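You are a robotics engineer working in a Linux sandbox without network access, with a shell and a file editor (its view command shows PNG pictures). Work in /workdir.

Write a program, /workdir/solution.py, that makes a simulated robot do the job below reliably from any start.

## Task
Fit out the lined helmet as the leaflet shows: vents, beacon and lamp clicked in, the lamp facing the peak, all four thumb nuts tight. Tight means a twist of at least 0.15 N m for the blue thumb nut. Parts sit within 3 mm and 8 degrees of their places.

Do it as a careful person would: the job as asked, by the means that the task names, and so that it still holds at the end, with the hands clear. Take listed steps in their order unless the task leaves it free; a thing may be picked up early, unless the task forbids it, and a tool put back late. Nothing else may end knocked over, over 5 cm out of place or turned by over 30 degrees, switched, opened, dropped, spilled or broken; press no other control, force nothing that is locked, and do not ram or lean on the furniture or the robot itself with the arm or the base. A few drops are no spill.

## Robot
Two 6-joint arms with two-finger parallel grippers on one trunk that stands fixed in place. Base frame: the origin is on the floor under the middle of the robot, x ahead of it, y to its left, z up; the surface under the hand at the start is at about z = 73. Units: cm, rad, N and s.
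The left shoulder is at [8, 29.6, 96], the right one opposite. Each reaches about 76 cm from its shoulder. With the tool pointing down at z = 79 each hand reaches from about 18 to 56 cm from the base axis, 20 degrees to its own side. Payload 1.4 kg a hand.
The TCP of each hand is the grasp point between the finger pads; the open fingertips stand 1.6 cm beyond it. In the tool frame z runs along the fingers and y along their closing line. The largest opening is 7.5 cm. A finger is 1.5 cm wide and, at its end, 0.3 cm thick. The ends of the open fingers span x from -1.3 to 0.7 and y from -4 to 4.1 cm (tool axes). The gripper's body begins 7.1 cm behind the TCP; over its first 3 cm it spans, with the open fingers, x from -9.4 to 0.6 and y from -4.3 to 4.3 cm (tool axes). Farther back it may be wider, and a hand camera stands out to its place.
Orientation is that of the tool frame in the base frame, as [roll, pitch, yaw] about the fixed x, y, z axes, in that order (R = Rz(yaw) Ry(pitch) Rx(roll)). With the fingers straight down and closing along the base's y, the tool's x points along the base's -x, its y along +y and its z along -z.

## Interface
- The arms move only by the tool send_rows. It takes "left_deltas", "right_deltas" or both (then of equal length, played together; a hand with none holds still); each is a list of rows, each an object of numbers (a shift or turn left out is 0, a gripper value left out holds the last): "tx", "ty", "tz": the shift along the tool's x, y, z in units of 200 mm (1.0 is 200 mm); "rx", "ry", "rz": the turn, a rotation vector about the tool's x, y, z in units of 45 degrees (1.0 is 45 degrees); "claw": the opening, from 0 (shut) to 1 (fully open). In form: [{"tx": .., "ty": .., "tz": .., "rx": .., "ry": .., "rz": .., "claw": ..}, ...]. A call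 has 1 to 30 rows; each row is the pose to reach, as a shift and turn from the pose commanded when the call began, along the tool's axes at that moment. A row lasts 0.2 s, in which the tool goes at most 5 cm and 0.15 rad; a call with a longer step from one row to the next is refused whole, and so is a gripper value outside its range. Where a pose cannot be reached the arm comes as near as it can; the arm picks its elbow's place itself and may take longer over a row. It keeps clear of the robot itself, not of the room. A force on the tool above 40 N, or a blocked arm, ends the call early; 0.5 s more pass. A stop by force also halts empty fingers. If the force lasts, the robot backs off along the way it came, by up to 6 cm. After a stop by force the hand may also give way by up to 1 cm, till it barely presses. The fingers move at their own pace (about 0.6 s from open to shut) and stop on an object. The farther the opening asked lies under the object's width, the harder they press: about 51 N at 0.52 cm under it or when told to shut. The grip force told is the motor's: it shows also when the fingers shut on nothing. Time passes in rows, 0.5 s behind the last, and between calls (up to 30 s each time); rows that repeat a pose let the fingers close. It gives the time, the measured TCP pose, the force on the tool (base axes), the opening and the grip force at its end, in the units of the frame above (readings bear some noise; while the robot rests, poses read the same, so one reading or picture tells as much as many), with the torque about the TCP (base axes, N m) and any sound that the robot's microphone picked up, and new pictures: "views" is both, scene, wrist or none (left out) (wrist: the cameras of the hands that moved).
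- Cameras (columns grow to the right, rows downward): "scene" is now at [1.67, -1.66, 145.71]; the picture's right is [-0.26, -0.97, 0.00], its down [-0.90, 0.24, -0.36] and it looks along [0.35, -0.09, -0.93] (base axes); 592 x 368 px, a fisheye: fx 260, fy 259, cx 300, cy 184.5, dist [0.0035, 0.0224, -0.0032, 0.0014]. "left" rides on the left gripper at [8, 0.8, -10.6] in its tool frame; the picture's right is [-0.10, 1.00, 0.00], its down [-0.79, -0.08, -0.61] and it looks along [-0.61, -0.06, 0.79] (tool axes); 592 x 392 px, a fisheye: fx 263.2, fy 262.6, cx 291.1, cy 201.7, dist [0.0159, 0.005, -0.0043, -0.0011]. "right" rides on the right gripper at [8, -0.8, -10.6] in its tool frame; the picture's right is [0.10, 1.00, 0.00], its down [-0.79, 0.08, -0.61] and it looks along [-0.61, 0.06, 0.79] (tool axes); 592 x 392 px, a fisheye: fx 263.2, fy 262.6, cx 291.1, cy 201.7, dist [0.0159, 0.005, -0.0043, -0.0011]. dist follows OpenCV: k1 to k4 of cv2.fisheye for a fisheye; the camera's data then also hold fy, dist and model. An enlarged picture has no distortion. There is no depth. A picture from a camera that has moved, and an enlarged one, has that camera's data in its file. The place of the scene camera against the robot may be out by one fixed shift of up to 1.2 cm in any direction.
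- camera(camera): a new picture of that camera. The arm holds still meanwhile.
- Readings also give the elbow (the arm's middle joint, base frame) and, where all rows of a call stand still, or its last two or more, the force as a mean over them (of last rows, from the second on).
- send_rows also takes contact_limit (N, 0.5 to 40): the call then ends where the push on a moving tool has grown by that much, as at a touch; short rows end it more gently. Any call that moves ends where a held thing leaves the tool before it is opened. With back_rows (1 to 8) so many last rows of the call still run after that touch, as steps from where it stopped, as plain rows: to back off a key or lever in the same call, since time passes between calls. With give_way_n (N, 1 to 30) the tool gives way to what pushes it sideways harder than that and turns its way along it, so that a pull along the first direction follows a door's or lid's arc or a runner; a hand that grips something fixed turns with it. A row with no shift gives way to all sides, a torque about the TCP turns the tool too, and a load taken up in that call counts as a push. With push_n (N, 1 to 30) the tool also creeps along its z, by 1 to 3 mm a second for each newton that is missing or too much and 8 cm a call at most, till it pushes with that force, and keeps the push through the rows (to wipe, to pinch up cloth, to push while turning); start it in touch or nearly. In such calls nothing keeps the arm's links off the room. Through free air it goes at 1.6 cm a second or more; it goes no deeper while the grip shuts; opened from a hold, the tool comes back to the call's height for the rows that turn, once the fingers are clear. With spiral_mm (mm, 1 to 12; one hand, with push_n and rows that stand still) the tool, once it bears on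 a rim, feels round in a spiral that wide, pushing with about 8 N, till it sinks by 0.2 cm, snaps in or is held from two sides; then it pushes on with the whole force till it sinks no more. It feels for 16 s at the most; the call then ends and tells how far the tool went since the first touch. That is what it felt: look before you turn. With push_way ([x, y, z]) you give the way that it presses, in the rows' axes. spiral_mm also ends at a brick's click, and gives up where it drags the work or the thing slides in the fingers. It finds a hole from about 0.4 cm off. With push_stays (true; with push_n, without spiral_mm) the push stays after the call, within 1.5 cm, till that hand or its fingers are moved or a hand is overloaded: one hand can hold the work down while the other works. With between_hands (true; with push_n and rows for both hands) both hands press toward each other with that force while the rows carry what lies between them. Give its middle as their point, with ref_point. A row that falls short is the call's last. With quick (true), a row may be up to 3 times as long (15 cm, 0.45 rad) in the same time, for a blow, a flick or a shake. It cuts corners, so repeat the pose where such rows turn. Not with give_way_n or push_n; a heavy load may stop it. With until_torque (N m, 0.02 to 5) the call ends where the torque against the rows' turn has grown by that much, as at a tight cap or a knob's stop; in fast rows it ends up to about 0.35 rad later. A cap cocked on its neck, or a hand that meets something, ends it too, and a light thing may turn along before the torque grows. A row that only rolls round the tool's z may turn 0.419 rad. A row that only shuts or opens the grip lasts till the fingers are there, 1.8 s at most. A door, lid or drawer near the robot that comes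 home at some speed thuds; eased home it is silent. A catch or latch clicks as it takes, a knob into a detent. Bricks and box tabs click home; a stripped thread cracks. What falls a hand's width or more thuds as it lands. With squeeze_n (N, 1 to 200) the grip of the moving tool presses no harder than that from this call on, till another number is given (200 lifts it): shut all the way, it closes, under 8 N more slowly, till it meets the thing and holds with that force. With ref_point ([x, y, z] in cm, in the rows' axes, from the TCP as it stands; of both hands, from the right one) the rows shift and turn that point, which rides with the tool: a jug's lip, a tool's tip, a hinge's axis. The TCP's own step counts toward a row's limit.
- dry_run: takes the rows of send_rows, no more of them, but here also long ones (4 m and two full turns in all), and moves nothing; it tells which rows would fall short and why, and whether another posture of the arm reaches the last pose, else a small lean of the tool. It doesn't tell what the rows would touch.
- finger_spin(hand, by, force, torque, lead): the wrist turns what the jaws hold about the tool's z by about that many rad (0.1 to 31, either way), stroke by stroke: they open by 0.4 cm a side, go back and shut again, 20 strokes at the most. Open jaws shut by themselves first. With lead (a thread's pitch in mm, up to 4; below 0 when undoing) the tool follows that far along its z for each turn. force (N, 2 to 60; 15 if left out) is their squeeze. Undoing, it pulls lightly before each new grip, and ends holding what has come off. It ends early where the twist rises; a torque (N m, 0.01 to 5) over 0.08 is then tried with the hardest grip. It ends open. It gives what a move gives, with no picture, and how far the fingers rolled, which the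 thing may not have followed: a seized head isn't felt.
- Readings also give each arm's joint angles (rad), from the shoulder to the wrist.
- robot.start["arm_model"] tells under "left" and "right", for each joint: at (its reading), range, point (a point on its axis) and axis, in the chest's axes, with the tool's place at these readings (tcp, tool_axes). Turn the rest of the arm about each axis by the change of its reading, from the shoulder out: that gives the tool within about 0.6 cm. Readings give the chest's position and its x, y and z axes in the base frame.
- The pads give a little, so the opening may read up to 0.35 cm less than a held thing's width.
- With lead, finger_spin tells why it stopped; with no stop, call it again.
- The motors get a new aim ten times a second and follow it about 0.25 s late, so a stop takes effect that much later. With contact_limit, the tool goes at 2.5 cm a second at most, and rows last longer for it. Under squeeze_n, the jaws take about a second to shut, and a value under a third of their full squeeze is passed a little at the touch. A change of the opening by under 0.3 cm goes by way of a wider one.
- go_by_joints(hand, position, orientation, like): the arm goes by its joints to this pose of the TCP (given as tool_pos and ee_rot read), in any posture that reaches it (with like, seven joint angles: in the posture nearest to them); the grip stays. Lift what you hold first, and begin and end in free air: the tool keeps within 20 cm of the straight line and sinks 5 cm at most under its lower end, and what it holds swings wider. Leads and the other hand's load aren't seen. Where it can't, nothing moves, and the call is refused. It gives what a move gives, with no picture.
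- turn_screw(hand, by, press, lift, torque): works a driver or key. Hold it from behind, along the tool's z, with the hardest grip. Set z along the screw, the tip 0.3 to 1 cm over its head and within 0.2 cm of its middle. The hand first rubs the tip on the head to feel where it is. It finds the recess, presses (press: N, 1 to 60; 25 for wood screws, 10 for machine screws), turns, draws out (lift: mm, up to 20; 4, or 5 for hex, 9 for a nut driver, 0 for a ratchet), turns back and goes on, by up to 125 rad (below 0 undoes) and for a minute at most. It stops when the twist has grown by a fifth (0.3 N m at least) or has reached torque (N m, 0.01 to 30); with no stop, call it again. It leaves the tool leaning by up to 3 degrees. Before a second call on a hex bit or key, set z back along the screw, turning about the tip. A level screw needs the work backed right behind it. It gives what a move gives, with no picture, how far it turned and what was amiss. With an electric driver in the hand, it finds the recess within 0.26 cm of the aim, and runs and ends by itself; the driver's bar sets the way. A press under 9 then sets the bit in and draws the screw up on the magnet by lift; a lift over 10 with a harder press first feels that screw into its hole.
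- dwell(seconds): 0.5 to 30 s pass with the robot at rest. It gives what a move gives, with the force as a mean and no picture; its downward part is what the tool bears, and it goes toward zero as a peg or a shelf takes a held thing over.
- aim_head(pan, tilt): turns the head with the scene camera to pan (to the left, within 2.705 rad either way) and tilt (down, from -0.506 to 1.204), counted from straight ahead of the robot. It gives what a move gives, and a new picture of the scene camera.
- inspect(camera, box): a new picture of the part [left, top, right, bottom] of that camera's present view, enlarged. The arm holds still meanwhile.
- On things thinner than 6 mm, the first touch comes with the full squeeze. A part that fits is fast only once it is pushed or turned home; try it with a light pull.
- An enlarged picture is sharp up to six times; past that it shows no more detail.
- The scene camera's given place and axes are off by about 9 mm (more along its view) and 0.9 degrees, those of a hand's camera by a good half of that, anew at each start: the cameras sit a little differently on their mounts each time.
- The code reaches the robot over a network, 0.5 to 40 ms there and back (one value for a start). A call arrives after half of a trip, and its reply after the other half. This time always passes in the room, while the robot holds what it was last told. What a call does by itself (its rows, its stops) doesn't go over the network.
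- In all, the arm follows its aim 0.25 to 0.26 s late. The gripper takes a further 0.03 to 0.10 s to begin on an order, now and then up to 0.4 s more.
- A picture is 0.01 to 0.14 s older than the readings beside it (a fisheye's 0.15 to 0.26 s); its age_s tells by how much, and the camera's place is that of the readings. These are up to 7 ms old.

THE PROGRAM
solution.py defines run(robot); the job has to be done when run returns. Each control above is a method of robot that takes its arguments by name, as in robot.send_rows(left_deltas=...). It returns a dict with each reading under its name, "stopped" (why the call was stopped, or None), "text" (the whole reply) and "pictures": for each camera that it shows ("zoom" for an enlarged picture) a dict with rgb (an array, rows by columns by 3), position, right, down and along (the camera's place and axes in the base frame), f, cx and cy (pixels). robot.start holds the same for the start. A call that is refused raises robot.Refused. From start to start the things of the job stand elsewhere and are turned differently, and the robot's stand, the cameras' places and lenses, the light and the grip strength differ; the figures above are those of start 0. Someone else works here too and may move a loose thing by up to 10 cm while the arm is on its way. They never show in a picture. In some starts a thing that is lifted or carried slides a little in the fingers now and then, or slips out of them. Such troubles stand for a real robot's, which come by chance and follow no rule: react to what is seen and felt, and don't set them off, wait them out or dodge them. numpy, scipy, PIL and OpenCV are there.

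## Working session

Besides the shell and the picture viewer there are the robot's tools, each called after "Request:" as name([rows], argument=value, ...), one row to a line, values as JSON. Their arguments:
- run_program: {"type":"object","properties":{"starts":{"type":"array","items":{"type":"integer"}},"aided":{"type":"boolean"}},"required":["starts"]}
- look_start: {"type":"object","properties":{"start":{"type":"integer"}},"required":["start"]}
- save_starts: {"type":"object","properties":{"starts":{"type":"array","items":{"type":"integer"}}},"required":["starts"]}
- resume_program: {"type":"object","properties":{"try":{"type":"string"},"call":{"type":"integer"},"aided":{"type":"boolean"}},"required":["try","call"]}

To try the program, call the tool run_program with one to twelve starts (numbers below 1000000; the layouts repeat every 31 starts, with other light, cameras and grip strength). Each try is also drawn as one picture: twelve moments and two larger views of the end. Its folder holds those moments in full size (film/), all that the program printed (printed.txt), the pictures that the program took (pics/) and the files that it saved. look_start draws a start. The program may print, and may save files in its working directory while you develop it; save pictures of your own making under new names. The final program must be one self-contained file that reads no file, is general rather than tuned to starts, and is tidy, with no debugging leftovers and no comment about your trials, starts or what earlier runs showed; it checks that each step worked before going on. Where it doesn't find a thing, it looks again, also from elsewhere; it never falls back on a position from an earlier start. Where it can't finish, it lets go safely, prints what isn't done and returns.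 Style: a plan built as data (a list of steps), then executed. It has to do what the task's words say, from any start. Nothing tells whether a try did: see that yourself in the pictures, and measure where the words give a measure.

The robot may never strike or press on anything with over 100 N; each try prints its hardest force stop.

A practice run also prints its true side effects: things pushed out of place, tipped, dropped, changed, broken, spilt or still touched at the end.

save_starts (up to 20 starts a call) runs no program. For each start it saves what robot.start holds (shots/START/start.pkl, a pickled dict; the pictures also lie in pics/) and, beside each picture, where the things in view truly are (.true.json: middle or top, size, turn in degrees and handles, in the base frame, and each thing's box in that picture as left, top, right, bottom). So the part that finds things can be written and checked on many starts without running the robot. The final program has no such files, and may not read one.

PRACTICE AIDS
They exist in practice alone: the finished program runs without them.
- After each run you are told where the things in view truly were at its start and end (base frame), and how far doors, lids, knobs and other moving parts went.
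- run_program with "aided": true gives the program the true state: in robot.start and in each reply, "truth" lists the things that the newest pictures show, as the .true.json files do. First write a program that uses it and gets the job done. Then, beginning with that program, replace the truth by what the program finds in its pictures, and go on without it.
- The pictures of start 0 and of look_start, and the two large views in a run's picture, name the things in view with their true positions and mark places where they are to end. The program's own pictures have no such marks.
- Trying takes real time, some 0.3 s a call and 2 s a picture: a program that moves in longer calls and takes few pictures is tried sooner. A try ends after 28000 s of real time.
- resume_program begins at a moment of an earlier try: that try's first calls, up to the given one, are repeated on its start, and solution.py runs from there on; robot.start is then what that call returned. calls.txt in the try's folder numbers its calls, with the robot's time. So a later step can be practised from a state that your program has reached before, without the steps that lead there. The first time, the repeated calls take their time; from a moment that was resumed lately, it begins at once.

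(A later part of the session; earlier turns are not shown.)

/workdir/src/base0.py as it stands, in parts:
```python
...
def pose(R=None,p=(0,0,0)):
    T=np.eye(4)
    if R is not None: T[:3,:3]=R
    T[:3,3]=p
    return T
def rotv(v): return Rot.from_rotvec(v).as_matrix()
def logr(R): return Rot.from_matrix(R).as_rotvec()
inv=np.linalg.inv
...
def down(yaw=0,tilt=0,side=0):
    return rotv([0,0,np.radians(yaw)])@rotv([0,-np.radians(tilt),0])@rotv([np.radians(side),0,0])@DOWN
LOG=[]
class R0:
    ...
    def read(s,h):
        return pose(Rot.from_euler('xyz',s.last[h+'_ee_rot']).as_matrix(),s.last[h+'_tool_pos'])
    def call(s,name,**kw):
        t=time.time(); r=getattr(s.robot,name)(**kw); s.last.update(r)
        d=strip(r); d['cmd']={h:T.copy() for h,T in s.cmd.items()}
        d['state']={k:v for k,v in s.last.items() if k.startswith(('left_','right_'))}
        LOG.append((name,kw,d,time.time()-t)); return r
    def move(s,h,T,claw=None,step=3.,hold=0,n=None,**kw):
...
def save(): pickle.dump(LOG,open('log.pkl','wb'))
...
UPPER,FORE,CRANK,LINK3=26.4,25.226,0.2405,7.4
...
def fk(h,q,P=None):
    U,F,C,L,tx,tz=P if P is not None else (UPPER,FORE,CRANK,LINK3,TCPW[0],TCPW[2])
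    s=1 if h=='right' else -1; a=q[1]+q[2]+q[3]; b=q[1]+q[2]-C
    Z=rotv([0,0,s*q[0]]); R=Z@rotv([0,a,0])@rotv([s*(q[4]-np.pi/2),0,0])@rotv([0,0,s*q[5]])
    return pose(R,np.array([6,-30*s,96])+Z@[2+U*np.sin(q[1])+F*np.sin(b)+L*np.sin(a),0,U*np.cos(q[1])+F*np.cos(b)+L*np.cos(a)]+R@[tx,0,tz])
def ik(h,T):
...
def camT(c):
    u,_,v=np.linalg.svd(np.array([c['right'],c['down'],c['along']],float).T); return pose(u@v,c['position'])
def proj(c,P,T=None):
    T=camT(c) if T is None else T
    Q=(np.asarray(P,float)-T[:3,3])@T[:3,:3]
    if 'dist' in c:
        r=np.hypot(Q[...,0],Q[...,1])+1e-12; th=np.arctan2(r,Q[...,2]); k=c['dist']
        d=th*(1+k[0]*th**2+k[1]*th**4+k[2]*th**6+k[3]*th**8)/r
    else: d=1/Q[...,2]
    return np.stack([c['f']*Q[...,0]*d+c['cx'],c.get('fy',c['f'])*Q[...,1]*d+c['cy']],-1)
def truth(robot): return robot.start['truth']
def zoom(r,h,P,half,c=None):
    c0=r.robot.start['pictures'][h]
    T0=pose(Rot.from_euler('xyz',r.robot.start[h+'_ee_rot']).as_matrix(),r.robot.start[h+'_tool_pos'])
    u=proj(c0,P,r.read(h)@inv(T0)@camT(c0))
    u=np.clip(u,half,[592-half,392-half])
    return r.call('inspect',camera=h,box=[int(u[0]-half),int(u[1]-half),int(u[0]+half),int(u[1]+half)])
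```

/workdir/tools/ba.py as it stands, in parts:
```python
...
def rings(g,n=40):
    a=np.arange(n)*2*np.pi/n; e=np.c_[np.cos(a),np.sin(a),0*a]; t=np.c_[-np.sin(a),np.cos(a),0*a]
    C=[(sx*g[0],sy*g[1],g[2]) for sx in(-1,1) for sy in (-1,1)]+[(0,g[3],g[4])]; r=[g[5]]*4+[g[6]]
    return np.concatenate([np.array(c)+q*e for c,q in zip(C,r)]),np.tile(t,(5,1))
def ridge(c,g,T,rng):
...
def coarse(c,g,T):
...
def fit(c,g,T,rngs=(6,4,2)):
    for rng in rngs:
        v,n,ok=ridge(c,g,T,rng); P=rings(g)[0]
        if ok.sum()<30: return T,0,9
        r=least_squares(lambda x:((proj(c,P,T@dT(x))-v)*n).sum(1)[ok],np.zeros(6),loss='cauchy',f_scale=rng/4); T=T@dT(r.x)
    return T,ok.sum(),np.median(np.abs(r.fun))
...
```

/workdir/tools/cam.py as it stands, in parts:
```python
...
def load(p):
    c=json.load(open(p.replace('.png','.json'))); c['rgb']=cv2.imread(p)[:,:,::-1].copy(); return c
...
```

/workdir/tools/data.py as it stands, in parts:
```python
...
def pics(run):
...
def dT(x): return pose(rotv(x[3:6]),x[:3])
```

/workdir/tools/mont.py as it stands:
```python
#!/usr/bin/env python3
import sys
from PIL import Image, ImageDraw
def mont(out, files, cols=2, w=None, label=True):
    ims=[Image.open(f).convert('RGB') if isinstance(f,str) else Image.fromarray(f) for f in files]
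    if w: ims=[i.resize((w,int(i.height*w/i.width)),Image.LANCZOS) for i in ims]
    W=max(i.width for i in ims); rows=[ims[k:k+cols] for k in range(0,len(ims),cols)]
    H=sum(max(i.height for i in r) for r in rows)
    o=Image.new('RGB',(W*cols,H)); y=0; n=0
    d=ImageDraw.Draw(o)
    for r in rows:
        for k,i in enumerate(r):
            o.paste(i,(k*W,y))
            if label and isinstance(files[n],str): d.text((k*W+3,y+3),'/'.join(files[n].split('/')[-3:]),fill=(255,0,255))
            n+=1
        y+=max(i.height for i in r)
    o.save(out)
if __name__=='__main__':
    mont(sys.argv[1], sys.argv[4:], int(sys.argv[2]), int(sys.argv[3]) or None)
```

```bash
cd /workdir; cat > tools/ba2.py <<'EOF'
from ba import *
g=np.array([5.2,3.0,87.3,9.1,87.0,.9,.72])
V=[]
for run in ('004_start15','004_start46'):
    C,L=pics(run)
    for c in C:
        if not c['zoom'] : 
            prev=c; continue
        c['run']=run; c['fish']=prev
        T=pose(None,[-37.5,0,0])@camT(c); c['T0']=T
        T,s=coarse(c,g,T); T,n,e=fit(c,g,T); c['T']=T
        if n>90: V.append(c)
print(len(V))
from scipy.sparse import lil_matrix
for it,rng in enumerate((5,3,2,2)):
    M=[ridge(c,g,c['T'],rng) for c in V]
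    def G(x): return g+np.r_[0,x[0],0,x[1:5]]
    def res(x):
        P=rings(G(x))[0]
        return np.concatenate([((proj(c,P,c['T']@dT(x[5+6*i:11+6*i]))-v)*n).sum(1)[ok] for i,(c,(v,n,ok)) in enumerate(zip(V,M))])
    N=[m[2].sum() for m in M]; S=lil_matrix((sum(N),5+6*len(V))); S[:,:5]=1; k=0
    for i,n in enumerate(N): S[k:k+n,5+6*i:11+6*i]=1; k+=n
    r=least_squares(res,np.zeros(5+6*len(V)),jac_sparsity=S,loss='cauchy',f_scale=rng/4,x_scale='jac',max_nfev=30)
    g=G(r.x)
    for i,c in enumerate(V): c['T']=c['T']@dT(r.x[5+6*i:11+6*i])
    print(g,np.median(np.abs(r.fun)),sum(N))
for c in V:
    c['T'],n,e=fit(c,g,c['T']); Tf,nf,ef=fit(c['fish'],g,c['T'],(3,2,2)); E=inv(c['T0'])@c['T']; F=inv(c['T'])@Tf
    print(c['cam'],n,round(e,2),(c['T'][:3,3]-c['T0'][:3,3]).round(2),np.degrees(logr(c['T'][:3,:3]@c['T0'][:3,:3].T)).round(1),c.get('q',np.zeros(1)).round(1),'fish',F[:3,3].round(2),np.degrees(logr(F[:3,:3])).round(2))
pickle.dump((g,[{k:v for k,v in c.items() if k not in('rgb','fish')} for c in V]),open('tmp/ba.pkl','wb'))
EOF
time python3 tools/ba2.py
```

```text
57
[ 5.2    2.964 87.3    9.098 87.117  0.981  0.787] 0.41265788139995296 10125
[ 5.2    2.969 87.3    9.11  87.149  0.99   0.796] 0.327949479853123 10317
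[ 5.2    2.972 87.3    9.118 87.166  0.991  0.797] 0.2862954034785218 10274
[ 5.2    2.973 87.3    9.122 87.174  0.991  0.797] 0.27318917772907425 10278
scene 200 0.18 [-1.15  1.23  0.14] [-0.3 -0.5 -1.1] [0.] fish [ 0.24 -0.19 -0.03] [-0.32 -0.06  0.06]
left 160 0.09 [-0.21 -0.73 -0.13] [-0.6 -0.2  1.8] [ 0.6  0.4  1.3  1.2  1.1 -0.8] fish [-0.06 -0.02 -0.05] [-0.16  0.19  0.13]
left 160 0.15 [-0.21 -0.77 -0.17] [-1.5  0.1  1.2] [ 0.9  0.1  1.9  0.4  1.6 -0.6] fish [-0.02 -0.01 -0.05] [-0.15  0.18  0.01]
left 160 0.16 [-0.33 -0.84 -0.27] [-1.  -0.2  1.6] [ 0.8  0.4  1.5  0.8  1.4 -0.6] fish [ 0.01 -0.03 -0.04] [-0.21  0.06 -0.01]
left 160 0.14 [-0.19 -0.77 -0.25] [-1.6  0.   1.3] [ 0.9  0.1  1.9  0.5  1.6 -0.4] fish [-0.03 -0.03 -0.04] [-0.18  0.15  0.01]
left 160 0.18 [-0.26 -0.88 -0.47] [-1.1 -0.5  1.5] [ 0.8  0.5  1.2  1.1  1.6 -0.4] fish [-0.04  0.01 -0.04] [-0.09  0.17  0.07]
left 181 0.2 [-0.11 -0.62 -0.11] [-0.8 -0.3  1.4] [ 0.4  0.3  1.6  0.8  1.  -0. ] fish [-0.17  0.02 -0.09] [-0.13  0.35  0.35]
left 165 0.37 [ 0.02 -0.55 -0.4 ] [-0.3 -0.4  1.8] [0.5 0.8 0.7 1.4 1.1 0.1] fish [ 0.03 -0.11 -0.03] [-0.43  0.07  0.02]
left 186 0.24 [-0.01 -0.41 -0.6 ] [-2.2 -0.9  1.6] [0.8 0.3 1.4 0.9 1.8 0.3] fish [-0.33 -0.04 -0.04] [-0.21  0.77  0.58]
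left 200 0.29 [ 0.03 -0.26 -0.58] [-2.5 -0.8  1.5] [0.9 0.3 1.5 0.9 1.9 0.5] fish [-0.28 -0.16 -0.05] [-0.47  0.58  0.46]
left 200 0.35 [ 0.2  -0.14 -0.54] [-3.1 -0.6  1.5] [1.1 0.6 1.2 1.2 2.3 0.7] fish [-0.06 -0.06 -0.04] [-0.27  0.25  0.09]
left 200 0.22 [-0.4  -0.1  -0.46] [-0.9 -0.9  1.5] [0.3 0.2 1.8 0.8 1.1 1.1] fish [-0.01 -0.09 -0.05] [-0.32  0.07  0.07]
left 178 0.27 [ 0.08  0.16 -0.23] [-2.7 -0.8  1.2] [ 0.8 -0.   2.   0.5  2.   1.2] fish [0.04 0.01 0.04] [-0.09 -0.02 -0.08]
left 200 0.23 [-0.11  0.44 -0.09] [-3.1 -0.7  1.5] [0.9 0.2 1.6 1.1 2.1 1.9] fish [ 0.04 -0.01 -0.01] [-0.13 -0.02 -0.  ]
left 200 0.19 [-0.42  0.43 -0.25] [-2.6 -1.   1.4] [0.8 0.1 1.8 1.  1.8 2. ] fish [ 0.11 -0.09 -0.04] [-0.28 -0.18 -0.05]
right 191 0.23 [-0.6   0.74  0.22] [-2.  -2.4 -0.4] [ 0.7  0.4  1.3  1.   1.4 -0.8] fish [ 0.03 -0.01 -0.05] [-0.16 -0.02 -0.01]
right 200 0.26 [-0.67  0.65  0.13] [-1.  -2.1 -0.9] [ 1.   0.   2.   0.4  1.7 -0.6] fish [-0.01  0.01 -0.04] [-0.1   0.09  0.06]
right 200 0.24 [-0.61  0.82 -0.04] [-2.  -2.2  0.1] [ 0.6  0.5  1.2  1.1  1.2 -0.3] fish [ 0.02 -0.05 -0.07] [-0.31  0.05 -0.03]
right 200 0.21 [-0.67  0.84 -0.36] [-1.9 -2.   0.5] [0.5 0.6 1.1 1.2 1.2 0.2] fish [ 0.1  -0.08 -0.09] [-0.37 -0.15 -0.06]
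right 187 0.26 [-0.76  0.61 -0.91] [ 0.  -2.4 -0.2] [1.  0.7 0.9 1.3 2.1 0.3] fish [ 0.07 -0.04 -0.02] [-0.2  -0.08 -0.05]
right 200 0.21 [-0.89  1.   -0.74] [-1.5 -2.4  0.2] [0.6 0.7 0.7 1.5 1.5 0.4] fish [-0.04 -0.14  0.03] [-0.27  0.07  0.04]
right 198 0.27 [-0.68  0.74 -0.91] [-0.4 -2.4 -0.1] [0.9 0.6 1.  1.3 1.9 0.5] fish [ 0.02 -0.12 -0.03] [-0.4   0.02  0.05]
right 200 0.32 [-0.67  0.79 -0.76] [-0.5 -2.2  0.1] [0.8 0.5 1.2 1.  1.9 0.6] fish [ 0.02 -0.12 -0.01] [-0.43  0.07  0.03]
right 200 0.27 [-0.79  0.7  -0.92] [ 0.1 -2.5  0.4] [0.8 0.6 1.  1.3 1.9 1. ] fish [-0.07 -0.07 -0.06] [-0.33  0.24  0.14]
right 200 0.26 [-0.93  0.75 -0.92] [-0.3 -3.1  0.4] [0.6 0.7 0.9 1.5 1.7 1.3] fish [-0.25 -0.07  0.03] [-0.2   0.66  0.36]
right 145 0.16 [-0.56  0.28 -0.49] [ 1.3 -2.8  0.4] [0.7 0.6 1.1 1.4 1.9 1.7] fish [ 0.09 -0.02 -0.05] [-0.17 -0.12 -0.12]
right 160 0.13 [-0.49  0.36 -0.3 ] [ 1.3 -2.8  0.5] [0.8 0.3 1.4 1.2 2.  1.9] fish [-0.09 -0.06 -0.05] [-0.26  0.3   0.07]
right 172 0.28 [-0.66  1.13 -0.27] [-1.7 -2.6  0.4] [0.4 0.4 1.5 1.2 1.3 1.9] fish [-0.04  0.37  0.12] [0.91 0.17 0.07]
right 200 0.21 [-0.66  0.49 -0.55] [ 0.9 -3.3  0.6] [0.8 0.3 1.5 1.3 1.9 2. ] fish [ 0.08  0.19 -0.06] [ 0.35 -0.15  0.07]
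left 168 0.13 [-0.71 -0.41  0.51] [-0.4 -0.2  1.3] [ 0.6  0.4  1.3  1.2  1.1 -0.8] fish [-0.05  0.   -0.03] [-0.11  0.16  0.1 ]
left 160 0.13 [-1.02 -0.53  0.18] [-1.1  0.2  0.8] [ 0.9  0.1  2.   0.4  1.6 -0.6] fish [-0.   -0.02 -0.06] [-0.21  0.12 -0.02]
left 160 0.12 [-0.96 -0.69  0.29] [-0.6 -0.1  1. ] [ 0.8  0.4  1.5  0.8  1.4 -0.6] fish [ 0.01 -0.03 -0.04] [-0.2   0.07  0.  ]
left 160 0.14 [-0.96 -0.63  0.17] [-1.1  0.2  0.9] [ 0.9  0.1  1.9  0.5  1.6 -0.4] fish [-0.06 -0.06 -0.05] [-0.28  0.25  0.05]
left 160 0.14 [-0.98 -0.93  0.11] [-0.8 -0.2  1. ] [ 0.8  0.5  1.2  1.1  1.6 -0.4] fish [-0.06  0.   -0.05] [-0.14  0.22  0.08]
left 185 0.18 [-0.61 -0.49  0.6 ] [-0.6 -0.4  0.9] [ 0.4  0.3  1.6  0.8  1.  -0. ] fish [-0.19  0.02 -0.09] [-0.12  0.37  0.36]
left 168 0.36 [-0.26 -0.59  0.4 ] [-0.4 -0.4  1.3] [0.5 0.8 0.7 1.4 1.1 0.1] fish [-0.05 -0.01  0.  ] [-0.17  0.27  0.04]
left 191 0.29 [-0.62 -0.7  -0.03] [-2.1 -0.5  1. ] [0.8 0.3 1.4 0.9 1.8 0.3] fish [-0.35 -0.06 -0.03] [-0.22  0.77  0.61]
left 200 0.28 [-0.53 -0.66  0.  ] [-2.3 -0.4  1. ] [0.9 0.3 1.5 0.9 1.9 0.5] fish [-0.2  -0.13 -0.05] [-0.39  0.42  0.32]
left 200 0.37 [-0.46 -0.78 -0.24] [-2.8 -0.1  1.1] [1.1 0.6 1.1 1.2 2.3 0.7] fish [-0.01 -0.05 -0.06] [-0.27  0.12 -0.01]
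left 200 0.25 [-0.35 -0.15  0.41] [-1.  -0.9  1. ] [0.3 0.2 1.8 0.8 1.1 1.1] fish [ 0.02 -0.05 -0.05] [-0.23  0.    0.02]
left 182 0.28 [-0.27 -0.27  0.56] [-2.6 -0.7  0.6] [ 0.8 -0.   2.   0.5  2.   1.2] fish [ 0.06 -0.05  0.01] [-0.23 -0.05 -0.04]
left 200 0.23 [-0.25 -0.05  0.65] [-3.1 -0.6  0.8] [0.9 0.2 1.6 1.1 2.1 1.9] fish [ 0.05 -0.03 -0.02] [-0.17 -0.04  0.02]
left 200 0.19 [-0.34  0.15  0.52] [-2.6 -1.   0.7] [0.8 0.1 1.8 1.  1.8 2. ] fish [ 0.09 -0.05 -0.03] [-0.23 -0.15 -0.09]
right 199 0.23 [-0.44  2.27 -0.13] [-1.3 -2.8 -0.7] [ 0.8  0.4  1.3  1.1  1.4 -0.8] fish [ 0.06  0.01 -0.06] [-0.12 -0.07 -0.07]
right 200 0.28 [-0.23  2.13  0.03] [-0.3 -2.5 -1. ] [ 1.   0.   2.   0.4  1.7 -0.6] fish [ 0.02  0.   -0.04] [-0.13  0.01  0.01]
right 193 0.28 [ 0.1   2.17 -0.4 ] [-1.7 -2.7 -0.3] [ 0.6  0.5  1.2  1.1  1.2 -0.3] fish [ 0.16  0.   -0.09] [-0.19 -0.28 -0.15]
right 179 0.27 [ 0.55  1.59 -0.88] [-2.2 -2.6 -0.1] [0.5 0.6 1.1 1.2 1.2 0.2] fish [ 0.1  -0.13 -0.12] [-0.53 -0.15 -0.11]
right 160 0.22 [ 0.54  1.44 -1.27] [-0.1 -3.1 -0.1] [1.  0.7 0.9 1.3 2.1 0.3] fish [ 0.05 -0.1  -0.07] [-0.39 -0.1   0.08]
right 183 0.23 [ 0.49  1.38 -1.28] [-1.8 -3.1 -0.3] [0.6 0.7 0.7 1.5 1.5 0.4] fish [ 0.01 -0.18 -0.05] [-0.54  0.06  0.08]
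right 184 0.3 [ 0.71  1.02 -1.2 ] [-0.5 -3.2 -0.3] [0.9 0.6 1.  1.3 1.9 0.5] fish [ 0.13 -0.23 -0.07] [-0.71 -0.27  0.07]
right 166 0.34 [ 0.71  1.02 -1.09] [-0.6 -3.2 -0.2] [0.8 0.5 1.2 1.  1.8 0.6] fish [-0.11 -0.18 -0.05] [-0.62  0.32  0.24]
right 200 0.25 [ 0.61  0.36 -1.25] [-0.5 -2.9  0. ] [0.8 0.6 1.  1.4 1.9 1. ] fish [-0.3  -0.16 -0.03] [-0.52  0.75  0.46]
right 184 0.19 [ 0.15  0.04 -1.53] [-1.  -3.3  0.1] [0.6 0.7 0.9 1.5 1.7 1.3] fish [-0.18 -0.07  0.  ] [-0.24  0.53  0.28]
right 120 0.15 [ 0.47 -0.69 -0.89] [ 0.2 -2.3 -0.2] [0.7 0.6 1.1 1.4 1.9 1.7] fish [-0.01 -0.01 -0.04] [-0.15  0.11  0.  ]
right 138 0.14 [ 0.28 -0.8  -0.66] [ 0.7 -2.7 -0.1] [0.8 0.3 1.4 1.2 2.  1.9] fish [ 0.   -0.06 -0.07] [-0.29  0.11 -0.06]
right 160 0.27 [-0.68 -0.09 -1.51] [-1.7 -2.1  0.2] [0.4 0.4 1.5 1.2 1.3 1.9] fish [ 0.05  0.02 -0.02] [-0.04 -0.02 -0.05]
right 173 0.17 [ 0.05 -0.75 -0.9 ] [ 0.4 -2.8  0.1] [0.8 0.3 1.5 1.3 1.9 2. ] fish [-0.05  0.04 -0.  ] [0.01 0.2  0.09]
real	0m42.215s
user	0m44.549s
sys	0m2.871s
```

```bash
cd /workdir; cat > tools/ba3.py <<'EOF'
import ba
from ba import *
g0,V=pickle.load(open('tmp/ba.pkl','rb'))
for c in V: c['rgb']=cv2.imread(c['file'])[:,:,::-1].copy()
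def rings(g,n=40):
    a=np.arange(n)*2*np.pi/n; e=np.c_[np.cos(a),np.sin(a),0*a]; t=np.c_[-np.sin(a),np.cos(a),0*a]
    C=g[:15].reshape(5,3); r=[g[15]]*4+[g[16]]
    return np.concatenate([np.array(c)+q*e for c,q in zip(C,r)]),np.tile(t,(5,1))
ba.rings=rings
def gn(res,x,its=6,fs=.3,eps=1e-5):
    for _ in range(its):
        r=res(x); J=np.stack([(res(x+eps*e)-r)/eps for e in np.eye(len(x))],1); w=1/(1+(r/fs)**2)
        A=J.T@(J*w[:,None]); x=x-np.linalg.solve(A+1e-6*np.eye(len(x)),J.T@(w*r))
    return x,res(x),np.sqrt(np.diag(inv(A+1e-6*np.eye(len(x)))))*.2
cams=sorted({(c['run'],c['cam']) for c in V if c['cam']!='scene'})
def lens(c,l):
    if c['cam']=='scene': return c
    k=l.reshape(-1,4)[cams.index((c['run'],c['cam']))]; d=dict(c); d['f']=c['f']*(1+k[0]); d['fy']=c['f']*(1+k[1]); d['cx']=c['cx']+k[2]; d['cy']=c['cy']+k[3]; return d
for uselens in (0,1):
  g=np.r_[np.array([(sx*g0[0],sy*g0[1],g0[2]) for sx in(-1,1) for sy in (-1,1)]+[(0,g0[3],g0[4])]).ravel(),g0[5:]]
  free=[3,4,9,10,11,12,13,14,15,16]; l=np.zeros(16)
  for rng in (3,2):
    M=[ridge(lens(c,l),g,c['T'],rng) for c in V]
    def G(x): h=g.copy(); h[free]+=x[:10]; return h
    def res(x):
        P=rings(G(x))[0]
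        return np.concatenate([((proj(lens(c,l+x[10:26]*uselens),P,c['T']@dT(x[26+6*i:32+6*i]))-v)*n).sum(1)[ok] for i,(c,(v,n,ok)) in enumerate(zip(V,M))])
    x,r,sd=gn(res,np.zeros(26+6*len(V)),3); g=G(x); l=l+x[10:26]
    for i,c in enumerate(V): c['T']=c['T']@dT(x[26+6*i:32+6*i])
  print(g[:15].reshape(5,3),g[15:],np.median(np.abs(r))); print(l.reshape(4,4),sd[10:14])
pickle.dump((g,[{k:v for k,v in c.items() if k not in('rgb','fish')} for c in V]),open('tmp/ba3.pkl','wb'))
EOF
time python3 tools/ba3.py
```

```text
[[-5.2   -2.973 87.3  ]
 [-5.204  3.037 87.3  ]
 [ 5.2   -2.973 87.3  ]
 [ 5.202  3.031 87.282]
 [ 0.001  9.24  87.279]] [0.997 0.798] 0.07807364923008904
[[0. 0. 0. 0.]
 [0. 0. 0. 0.]
 [0. 0. 0. 0.]
 [0. 0. 0. 0.]] [200. 200. 200. 200.]
[[-5.2   -2.973 87.3  ]
 [-5.203  3.039 87.3  ]
 [ 5.2   -2.973 87.3  ]
 [ 5.199  3.029 87.285]
 [ 0.002  9.235 87.279]] [0.997 0.797] 0.07712252200245776
[[ 0.001  0.002 -0.489 -0.281]
 [ 0.001 -0.    -0.386  0.386]
 [ 0.001  0.002 -0.541 -0.441]
 [ 0.002 -0.    -0.293  0.782]] [0.    0.001 0.087 0.323]
real	0m15.228s
user	0m16.629s
sys	0m0.376s
```

```bash
cd /workdir; cat > tools/kin1.py <<'EOF'
from ba import *
g,V=pickle.load(open('tmp/ba3.pkl','rb'))
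g=np.array([5.2,3,87.3,9.2,87.3,1,.8])
for c in V:
    c['rgb']=cv2.imread(c['file'])[:,:,::-1].copy(); c['cx']-=.5; c['cy']-=.5
    c['T'],n,e=fit(c,g,c['T'],(3,2,2)); c['T']=pose(None,[37.5,0,0])@c['T']; del c['rgb']
for h in ('left','right'):
    X=[inv(c['tool'])@camT(c) for c in V if c['cam']==h]; x=np.array([np.r_[t[:3,3],logr(t[:3,:3])] for t in X]); print(h,x.mean(0).round(4).tolist(),x.std(0))
    print(np.array([(fk(h,c['q'])-c['tool'])[:3,3] for c in V if c['cam']==h]).std(0),np.array([(fk(h,c['q'])-c['tool'])[:3,3] for c in V if c['cam']==h]).mean(0))
    for c in V:
        if c['cam']==h: c['X']=dT(x.mean(0)); c['tool2']=camT(c)@inv(c['X']); c['q2']=ik(h,c['tool2']); c['q2']=c['q'] if c['q2'] is None else c['q2']
W=[c for c in V if c['cam']!='scene']
r=least_squares(lambda P:np.concatenate([(fk(c['cam'],c['q'],P)-c['tool2'])[:3,3] for c in W]),[26.4,25.2,.24,7.4,4.45,16.6]); print(r.x,r.fun.std())
pickle.dump(W,open('tmp/kin.pkl','wb'))
def model(c,x,mode):
    h=c['cam']; q=c['q2']; d=x[6:12].copy()
    if 'g' in mode:
        a=q[1]+q[2]+q[3]; b=q[1]+q[2]-CRANK
        d[1]+=x[15]*(np.sin(q[1])+.6*np.sin(b)+.3*np.sin(a)); d[2]+=x[16]*(np.sin(b)+.4*np.sin(a)); d[3]+=x[17]*np.sin(a); d[4]+=x[18]*np.cos(q[4])
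    T=fk(h,q+d)
    if 'p' in mode: T[:3,3]=fk(h,q)[:3,3]
    T[:3,3]+=x[12:15]*(1 if 'b' in mode else np.array([0,0,1]))
    return T@dT(x[:6])@c['X']
for run in ('004_start15','004_start46'):
  for h in ('left','right'):
    C=[c for c in W if c['cam']==h and c['run']==run]
    for mode in ('','g','gb','pgb'):
        def res(x):
            o=[]
            for c in C:
                E=c['X']@inv(model(c,x,mode))@c['T']@inv(c['X']); o+=[E[:3,3],np.degrees(logr(E[:3,:3]))/3]
            return np.concatenate(o+[x*np.r_[[.1]*3,[3]*3,[1]*6,[.05]*3,[1]*4]])
        r=least_squares(res,np.zeros(19)); f=r.fun[:-19].reshape(-1,6); x=r.x
        print(run,h,mode,'pos',f[:,:3].std().round(3),'ang',(3*f[:,3:].std()).round(2),x[:3].round(2),np.degrees(x[3:12]).round(1),x[12:15].round(2),np.degrees(x[15:]).round(1))
EOF
python3 tools/kin1.py
```

```text
left [7.9063, 0.7702, -10.6358, -0.4967, -0.5478, 1.6012] [0.048 0.066 0.025 0.001 0.001 0.001]
[0.026 0.027 0.026] [ 0.003 -0.002  0.001]
right [7.9478, -0.7831, -10.6416, -0.5333, -0.4842, 1.4148] [0.016 0.014 0.015 0.001 0.001 0.002]
[0.024 0.022 0.028] [ 0.006 -0.002 -0.014]
[26.432 25.228  0.243  7.47   4.429 16.631] 0.044520945190115464
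004_start15 left  pos 0.09 ang 0.19 [-0.38  0.37  0.15] [-0.3  0.1 -0.3  0.2 -1.   0.7 -1.  -0.7  1.7] [ 0.    0.   -0.52] [0. 0. 0. 0.]
004_start15 left g pos 0.069 ang 0.2 [-0.39  0.37  0.26] [-0.3 -0.  -0.3  0.2 -1.9  1.2 -1.  -0.7  1.7] [ 0.   -0.   -0.56] [ 0.8 -0.6  0.8  0.2]
004_start15 left gb pos 0.053 ang 0.09 [-0.37  0.34  0.52] [-0.1  0.1 -0.2 -0.5 -0.6  0.2 -1.8 -0.8  1.2] [-0.73 -0.08  0.19] [0.3 0.4 0.4 0.2]
004_start15 left pgb pos 0.098 ang 0.09 [-0.43  0.23  0.14] [-0.   0.1 -0.1 -0.5 -0.7 -0.7 -0.7 -0.7  1.3] [-0.24 -0.32 -0.11] [0.3 0.2 0.5 0.3]
004_start15 right  pos 0.1 ang 0.21 [ 0.23  0.05 -0.01] [ 0.1  1.   0.1  1.4 -1.1 -0.4 -0.4  2.   0.7] [ 0.    0.   -1.16] [0. 0. 0. 0.]
004_start15 right g pos 0.07 ang 0.22 [0.22 0.05 0.12] [ 0.1  0.8  0.1  1.3 -2.5  1.  -0.8  1.9  0.7] [-0.    0.   -0.98] [ 1.1 -1.   0.9  0.3]
004_start15 right gb pos 0.051 ang 0.1 [0.29 0.14 0.44] [-0.1  0.9 -0.1  0.3 -0.6 -0.  -2.   1.8 -0.2] [-0.96  0.15  0.12] [0.4 0.1 0.4 0.3]
004_start15 right pgb pos 0.114 ang 0.09 [ 0.15  0.12 -0.01] [-0.1  0.8 -0.   0.3 -0.6 -0.6 -0.6  1.8 -0.2] [-0.2   0.48 -0.18] [ 0.4 -0.8  1.4  0.3]
004_start46 left  pos 0.096 ang 0.22 [-0.25 -0.21 -0.55] [-0.2  0.3 -0.1  0.4 -0.8  0.6 -1.  -0.7  1.5] [ 0.    0.   -0.47] [0. 0. 0. 0.]
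004_start46 left g pos 0.078 ang 0.21 [-0.26 -0.22 -0.43] [-0.2  0.2 -0.1  0.4 -1.6  1.7 -1.  -0.7  1.5] [-0.   -0.   -0.45] [ 0.7 -1.   0.8  0.3]
004_start46 left gb pos 0.057 ang 0.11 [-0.22 -0.25 -0.12] [ 0.1  0.3 -0.  -0.5 -0.1  0.4 -2.  -0.8  0.9] [-0.82 -0.07  0.43] [0.1 0.2 0.3 0.4]
004_start46 left pgb pos 0.106 ang 0.1 [-0.3  -0.33 -0.58] [ 0.1  0.3 -0.1 -0.4 -0.8 -0.8 -0.8 -0.7  0.9] [-0.28 -0.41 -0.15] [0.1 0.9 0.1 0.4]
004_start46 right  pos 0.099 ang 0.25 [-1.13 -0.11  0.73] [ 0.5  0.3  0.1  1.4 -0.9 -0.5 -0.3  1.9  0.8] [ 0.    0.   -1.17] [0. 0. 0. 0.]
004_start46 right g pos 0.067 ang 0.25 [-1.13 -0.09  0.91] [ 0.6  0.2  0.1  1.4 -2.4  0.7 -0.8  1.9  0.8] [-0.   0.  -0.9] [ 1.1 -0.7  0.7  0.5]
004_start46 right gb pos 0.052 ang 0.11 [-1.08  0.01  1.13] [ 0.3  0.2 -0.   0.1 -1.1  0.2 -1.7  1.8 -0.1] [-0.92  0.39 -0.13] [ 0.7 -0.   0.4  0.5]
004_start46 right pgb pos 0.117 ang 0.11 [-1.21 -0.02  0.72] [ 0.3  0.2 -0.   0.1 -0.7 -0.7 -0.7  1.8 -0.2] [-0.19  0.54 -0.27] [ 0.6 -0.5  0.6  0.5]
```

```bash
cd /workdir; cat src/base0.py > solution.py; cat >> solution.py <<'EOF'
def run(robot):
    t0=time.time(); r=R0(robot); TR=truth(robot)
    H=np.array([t['centre'] for t in TR if t['name']=='lined helmet'][0])
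    park={'left':pose(down(0,20),[25,36,100]),'right':pose(down(-20,20),[25,-45,100])}
    for h in park: r.move(h,park[h])
    rng=np.random.default_rng(0)
    def tour(h,t,n,half):
        tgt=np.array(t['centre']); cand=[]
        for k in range(4000):
            R=down(rng.uniform(-180,180),rng.uniform(-40,45),rng.uniform(-30,30))
            p=tgt-R@[rng.uniform(0,3),0,5.5 if half<70 else 8]; T=pose(R,p); q=ik(h,T)
            P=np.array([(T@[x,y,z,1])[:3] for x,z in ((10,-9),(-9.4,-7),(0,1.6),(-9,-25)) for y in (-5,5)])
            if q is None or P[:,2].min()<78.5 or P[:,1].max()>H[1]+50 or P[:,0].max()>H[0]+16 or (((P-[H[0],H[1],74])/[15,18,19])**2).sum(1).min()<1: continue
            v=(T@[8,0,-10.6,1])[:3]-tgt; cand.append((v/np.linalg.norm(v),q[5],T))
        ch=[max(cand,key=lambda a:a[0][2])]
        while len(ch)<n: ch.append(min(cand,key=lambda a:max(a[0]@b[0] for b in ch)))
        for _,_,T in sorted(ch,key=lambda a:a[1]):
            U=T.copy(); U[2,3]=max(U[2,3],88); r.move(h,U)
            x=r.move(h,T,hold=2,views='wrist')
            if x['stopped']: r.cmd[h]=r.read(h)
            zoom(r,h,tgt,half); LOG[-1][1]['thing']=t
            r.move(h,U)
    if H[1]==10:
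        for h,sg in (('left',1),('right',-1)):
            for w in (7.5,4,2.6,0):
                r.move(h,pose(down(0,0),[34,sg*30+5,90]),claw=w,hold=4)
                r.call('inspect',camera=h,box=[196,130,396,330]);
                if w<5: r.call('inspect',camera=h,box=[246,150,346,250])
            r.move(h,park[h],claw=7.5)
        x=r.call('aim_head',pan=.3,tilt=.9)
        for w,roll,side in ((7.5,0,0),(2.6,0,0),(2.6,-90,0),(2.6,90,0),(7.5,60,0)):
            T=pose(down(-70,90)@rotv([0,0,np.radians(roll)]),[45,0,105]); r.move('left',T,claw=w,hold=3)
            for P,half in (([0,0,-3,1],50),([-2,0,-12,1],105)):
                u=proj(x['pictures']['scene'],(T@P)[:3]); r.call('inspect',camera='scene',box=[int(u[0]-half),int(u[1]-half),int(u[0]+half),int(u[1]+half)])
        r.move('left',park['left'],claw=7.5)
    for t in TR:
        n=t['name']; h='left' if t['centre'][1]>H[1] else 'right'
        if H[1]==10 and n in('helmet lamp','lamp rail','helmet peak'): tour(h,t,7,55 if n=='helmet lamp' else 105)
        if H[1]!=10 and n in('helmet lamp','red beacon'): tour(h,t,6,50)
        if H[1]!=10 and n in('vent plug','blue thumb nut') and t['tilt']>0: tour(h,t,5,50)
    save()
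EOF
```

```text
(no output)
```

Request:
run_program(starts=[0,3,10], aided=true)

```text
start 0: the program ran to its end; ended at 142 s after 127 calls; force stops 0; side effects: none; picture: runs/005_start0/film.png
truly, at the start (base frame, cm): lamp rail middle [43.0, -31.8, 74.4], turned -87.0 degrees; helmet peak middle [47.5, -18.2, 75.7], turned -90.0 degrees; vent plug middle [26.5, 42.0, 75.1], turned -21.0 degrees; vent plug middle [40.8, 49.9, 73.9], turned 13.0 degrees; vent plug middle [44.6, 28.3, 75.1], turned 101.0 degrees; vent plug middle [52.8, 48.2, 73.9], turned -101.0 degrees; red beacon middle [57.3, 17.6, 74.7], turned 63.0 degrees; blue thumb nut middle [24.5, -33.0, 73.7], turned -163.0 degrees; blue thumb nut middle [47.3, -10.7, 74.9], turned -177.0 degrees; blue thumb nut middle [23.2, 6.5, 73.7], turned -170.0 degrees; blue thumb nut middle [51.0, -7.0, 74.9], turned -106.0 degrees; helmet lamp middle [21.3, 25.1, 74.9], turned -119.0 degrees; lined helmet middle [42.5, 10.0, 81.9], turned -90.0 degrees; helmet kit board middle [40.0, 8.0, 74.4], turned -90.0 degrees; helmet leaflet middle [71.0, -13.4, 86.3], turned -87.0 degrees
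truly, at the end (base frame, cm): lamp rail middle [43.0, -31.8, 74.4], turned -87.0 degrees; helmet peak middle [47.5, -18.2, 75.7], turned -90.0 degrees; vent plug middle [26.5, 42.0, 75.1], turned -21.0 degrees; vent plug middle [40.8, 49.9, 73.9], turned 13.0 degrees; vent plug middle [44.6, 28.3, 75.1], turned 101.0 degrees; vent plug middle [52.8, 48.2, 73.9], turned -101.0 degrees; blue thumb nut middle [24.5, -33.0, 73.7], turned -163.0 degrees; blue thumb nut middle [47.3, -10.7, 74.9], turned -177.0 degrees; blue thumb nut middle [23.2, 6.5, 73.7], turned -170.0 degrees; blue thumb nut middle [51.0, -7.0, 74.9], turned -106.0 degrees; helmet lamp middle [21.3, 25.1, 74.9], turned -119.0 degrees; lined helmet middle [42.5, 10.0, 81.9], turned -90.0 degrees; helmet kit board middle [40.0, 8.0, 74.4], turned -90.0 degrees; helmet leaflet middle [71.0, -13.4, 86.3], turned -87.0 degrees

start 3: the program ran to its end; ended at 129 s after 110 calls; force stops 0; side effects: none; picture: runs/005_start3/film.png
truly, at the start (base frame, cm): lamp rail middle [33.4, -15.1, 74.6], turned 94.0 degrees; helmet peak middle [52.5, -28.2, 75.7], turned -90.0 degrees; vent plug middle [34.1, 26.7, 75.1], turned -142.0 degrees; vent plug middle [26.6, 3.7, 73.9], turned 11.0 degrees; vent plug middle [37.2, 20.7, 75.3], turned -51.0 degrees; red beacon middle [35.7, 37.5, 74.7], turned 142.0 degrees; blue thumb nut middle [28.1, -2.4, 73.7], turned 131.0 degrees; blue thumb nut middle [26.6, -33.2, 73.7], turned -111.0 degrees; blue thumb nut middle [43.6, -41.2, 74.1], turned -18.0 degrees; helmet lamp middle [30.0, 21.5, 76.1], turned -171.0 degrees; lined helmet middle [47.5, 0.0, 81.9], turned -90.0 degrees; helmet kit board middle [45.0, -2.0, 74.4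], turned -90.0 degrees
truly, at the end (base frame, cm): lamp rail middle [33.4, -15.1, 74.6], turned 94.0 degrees; helmet peak middle [52.5, -28.2, 75.7], turned -90.0 degrees; vent plug middle [62.2, 31.0, 73.9], turned -70.0 degrees; vent plug middle [34.1, 26.7, 75.1], turned -142.0 degrees; vent plug middle [26.6, 3.7, 73.9], turned 11.0 degrees; vent plug middle [37.2, 20.7, 75.3], turned -51.0 degrees; red beacon middle [35.7, 37.5, 74.7], turned 142.0 degrees; blue thumb nut middle [62.0, -0.8, 73.7], turned -169.0 degrees; blue thumb nut middle [28.1, -2.4, 73.7], turned 131.0 degrees; blue thumb nut middle [26.6, -33.2, 73.7], turned -111.0 degrees; blue thumb nut middle [43.6, -41.2, 74.1], turned -18.0 degrees; helmet lamp middle [30.0, 21.5, 76.1], turned -171.0 degrees; lined helmet middle [47.5, 0.0, 81.9], turned -90.0 degrees; helmet kit board middle [45.0, -2.0, 74.4], turned -90.0 degrees
stopped stopped in row 9 (left hand): the arm was blocked (forearm on something outside); the commanded pose is now the measured one

start 10: the program ran to its end; ended at 49 s after 50 calls; force stops 0; side effects: none; picture: runs/005_start10/film.png
truly, at the start (base frame, cm): lamp rail middle [22.2, -13.0, 73.4], turned 88.0 degrees; helmet peak middle [46.6, -31.8, 75.7], turned 157.0 degrees; vent plug middle [44.5, 32.8, 73.9], turned 58.0 degrees; vent plug middle [54.9, 28.9, 75.1], turned 133.0 degrees; vent plug middle [28.3, 8.0, 75.1], turned 70.0 degrees; vent plug middle [29.1, 26.8, 75.1], turned 77.0 degrees; red beacon middle [30.4, 34.5, 74.4], turned -7.0 degrees; blue thumb nut middle [25.2, -46.3, 73.7], turned -102.0 degrees; blue thumb nut middle [46.4, -43.2, 74.9], turned -25.0 degrees; blue thumb nut middle [32.1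, -46.4, 73.7], turned 85.0 degrees; blue thumb nut middle [34.7, -24.7, 74.9], turned -174.0 degrees; helmet lamp middle [51.5, 13.8, 76.1], turned -12.0 degrees; lined helmet middle [42.5, -5.0, 81.9], turned -90.0 degrees; helmet kit board middle [40.0, -7.0, 74.4], turned -90.0 degrees
truly, at the end (base frame, cm): lamp rail middle [22.2, -13.0, 73.4], turned 88.0 degrees; helmet peak middle [46.6, -31.8, 75.7], turned 157.0 degrees; vent plug middle [44.5, 32.8, 73.9], turned 58.0 degrees; vent plug middle [54.9, 28.9, 75.1], turned 133.0 degrees; vent plug middle [28.3, 8.0, 75.1], turned 70.0 degrees; vent plug middle [29.1, 26.8, 75.1], turned 77.0 degrees; red beacon middle [30.4, 34.5, 74.4], turned -7.0 degrees; blue thumb nut middle [25.2, -46.3, 73.7], turned -102.0 degrees; blue thumb nut middle [46.4, -43.2, 74.9], turned -25.0 degrees; blue thumb nut middle [32.1, -46.4, 73.7], turned 85.0 degrees; blue thumb nut middle [34.7, -24.7, 74.9], turned -174.0 degrees; helmet lamp middle [51.5, 13.8, 76.1], turned -12.0 degrees
```

```bash
cd /workdir
cd /workdir; python3 - <<'EOF'
import sys; sys.path.insert(0,'tools')
from data import *
C,L=pics('005_start0')
Z=[c for c in C if c['zoom']]
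print([(i,c['cam'],c['kw'].get('thing',{}).get('name','')[-4:]) for i,c in enumerate(Z)])
mont('tmp/a.png',[Z[i]['file'] for i in (0,4,6,14,16,18,15,19,21)],3,500)
EOF
```

```text
[(0, 'left', ''), (1, 'left', ''), (2, 'left', ''), (3, 'left', ''), (4, 'left', ''), (5, 'left', ''), (6, 'left', ''), (7, 'right', ''), (8, 'right', ''), (9, 'right', ''), (10, 'right', ''), (11, 'right', ''), (12, 'right', ''), (13, 'right', ''), (14, 'scene', ''), (15, 'scene', ''), (16, 'scene', ''), (17, 'scene', ''), (18, 'scene', ''), (19, 'scene', ''), (20, 'scene', ''), (21, 'scene', ''), (22, 'scene', ''), (23, 'scene', ''), (24, 'right', 'rail'), (25, 'right', 'rail'), (26, 'right', 'rail'), (27, 'right', 'rail'), (28, 'right', 'rail'), (29, 'right', 'rail'), (30, 'right', 'rail'), (31, 'right', 'peak'), (32, 'right', 'peak'), (33, 'right', 'peak'), (34, 'right', 'peak'), (35, 'right', 'peak'), (36, 'right', 'peak'), (37, 'right', 'peak'), (38, 'left', 'lamp'), (39, 'left', 'lamp'), (40, 'left', 'lamp'), (41, 'left', 'lamp'), (42, 'left', 'lamp'), (43, 'left', 'lamp'), (44, 'left', 'lamp')]
```

View /workdir/tmp/a.png

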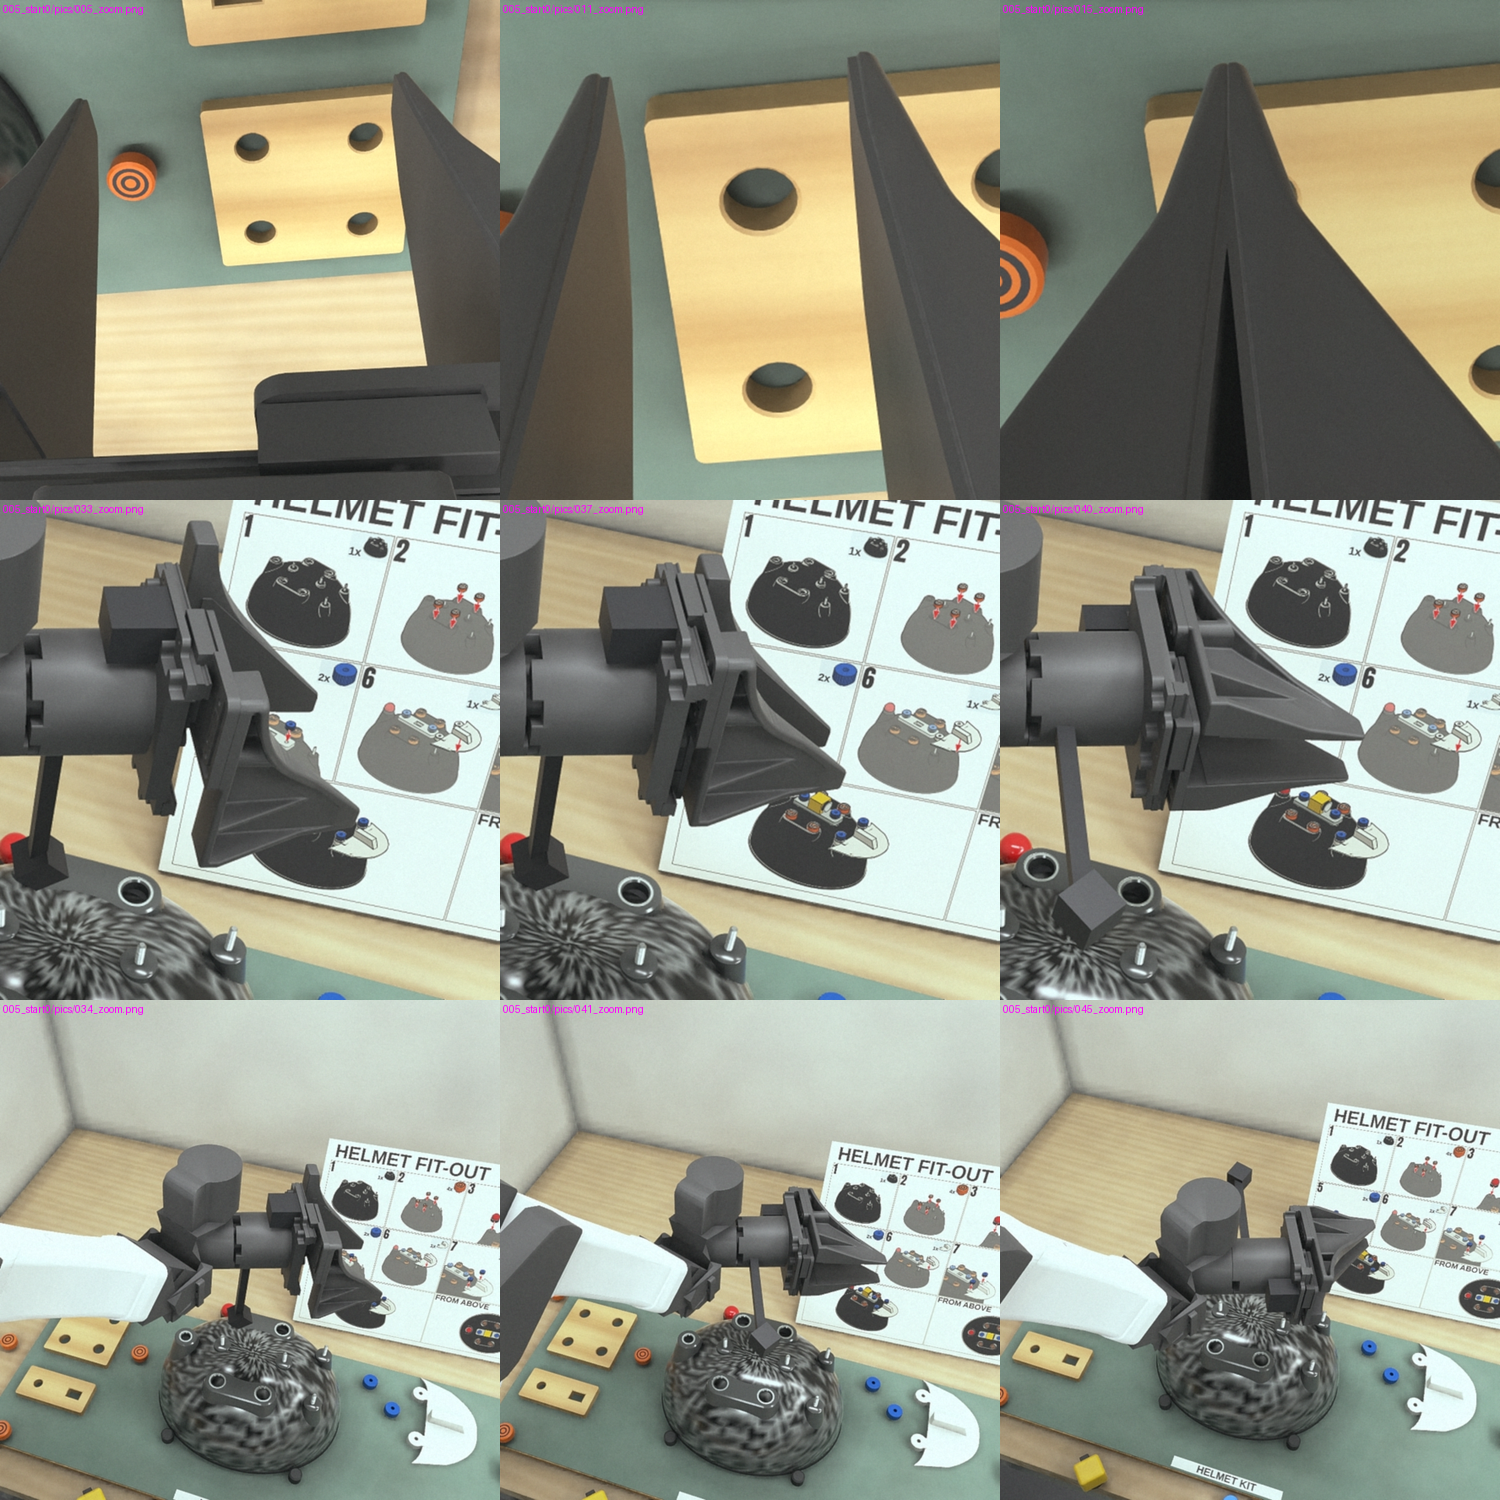

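```bash
cd /workdir; python3 - <<'EOF'
import sys; sys.path.insert(0,'tools')
from data import *
Z=[c for c in pics('005_start0')[0] if c['zoom']]
mont('tmp/a.png',[Z[i]['file'] for i in (24,26,29,31,32,33,34,35,36,38,40,43)],4,440)
Z=[c for r in ('005_start3','005_start10') for c in pics(r)[0] if c['zoom']]
print([(i,c['kw'].get('thing',{}).get('name','')[-4:]) for i,c in enumerate(Z)])
mont('tmp/b.png',[z['file'] for z in Z],8,230)
EOF
```

```text
[(0, 'plug'), (1, 'plug'), (2, 'plug'), (3, 'plug'), (4, 'plug'), (5, 'plug'), (6, 'plug'), (7, 'plug'), (8, 'plug'), (9, 'plug'), (10, 'acon'), (11, 'acon'), (12, 'acon'), (13, 'acon'), (14, 'acon'), (15, 'acon'), (16, ' nut'), (17, ' nut'), (18, ' nut'), (19, ' nut'), (20, ' nut'), (21, 'lamp'), (22, 'lamp'), (23, 'lamp'), (24, 'lamp'), (25, 'lamp'), (26, 'lamp'), (27, 'acon'), (28, 'acon'), (29, 'acon'), (30, 'acon'), (31, 'acon'), (32, 'acon'), (33, 'lamp'), (34, 'lamp'), (35, 'lamp'), (36, 'lamp'), (37, 'lamp'), (38, 'lamp')]
```

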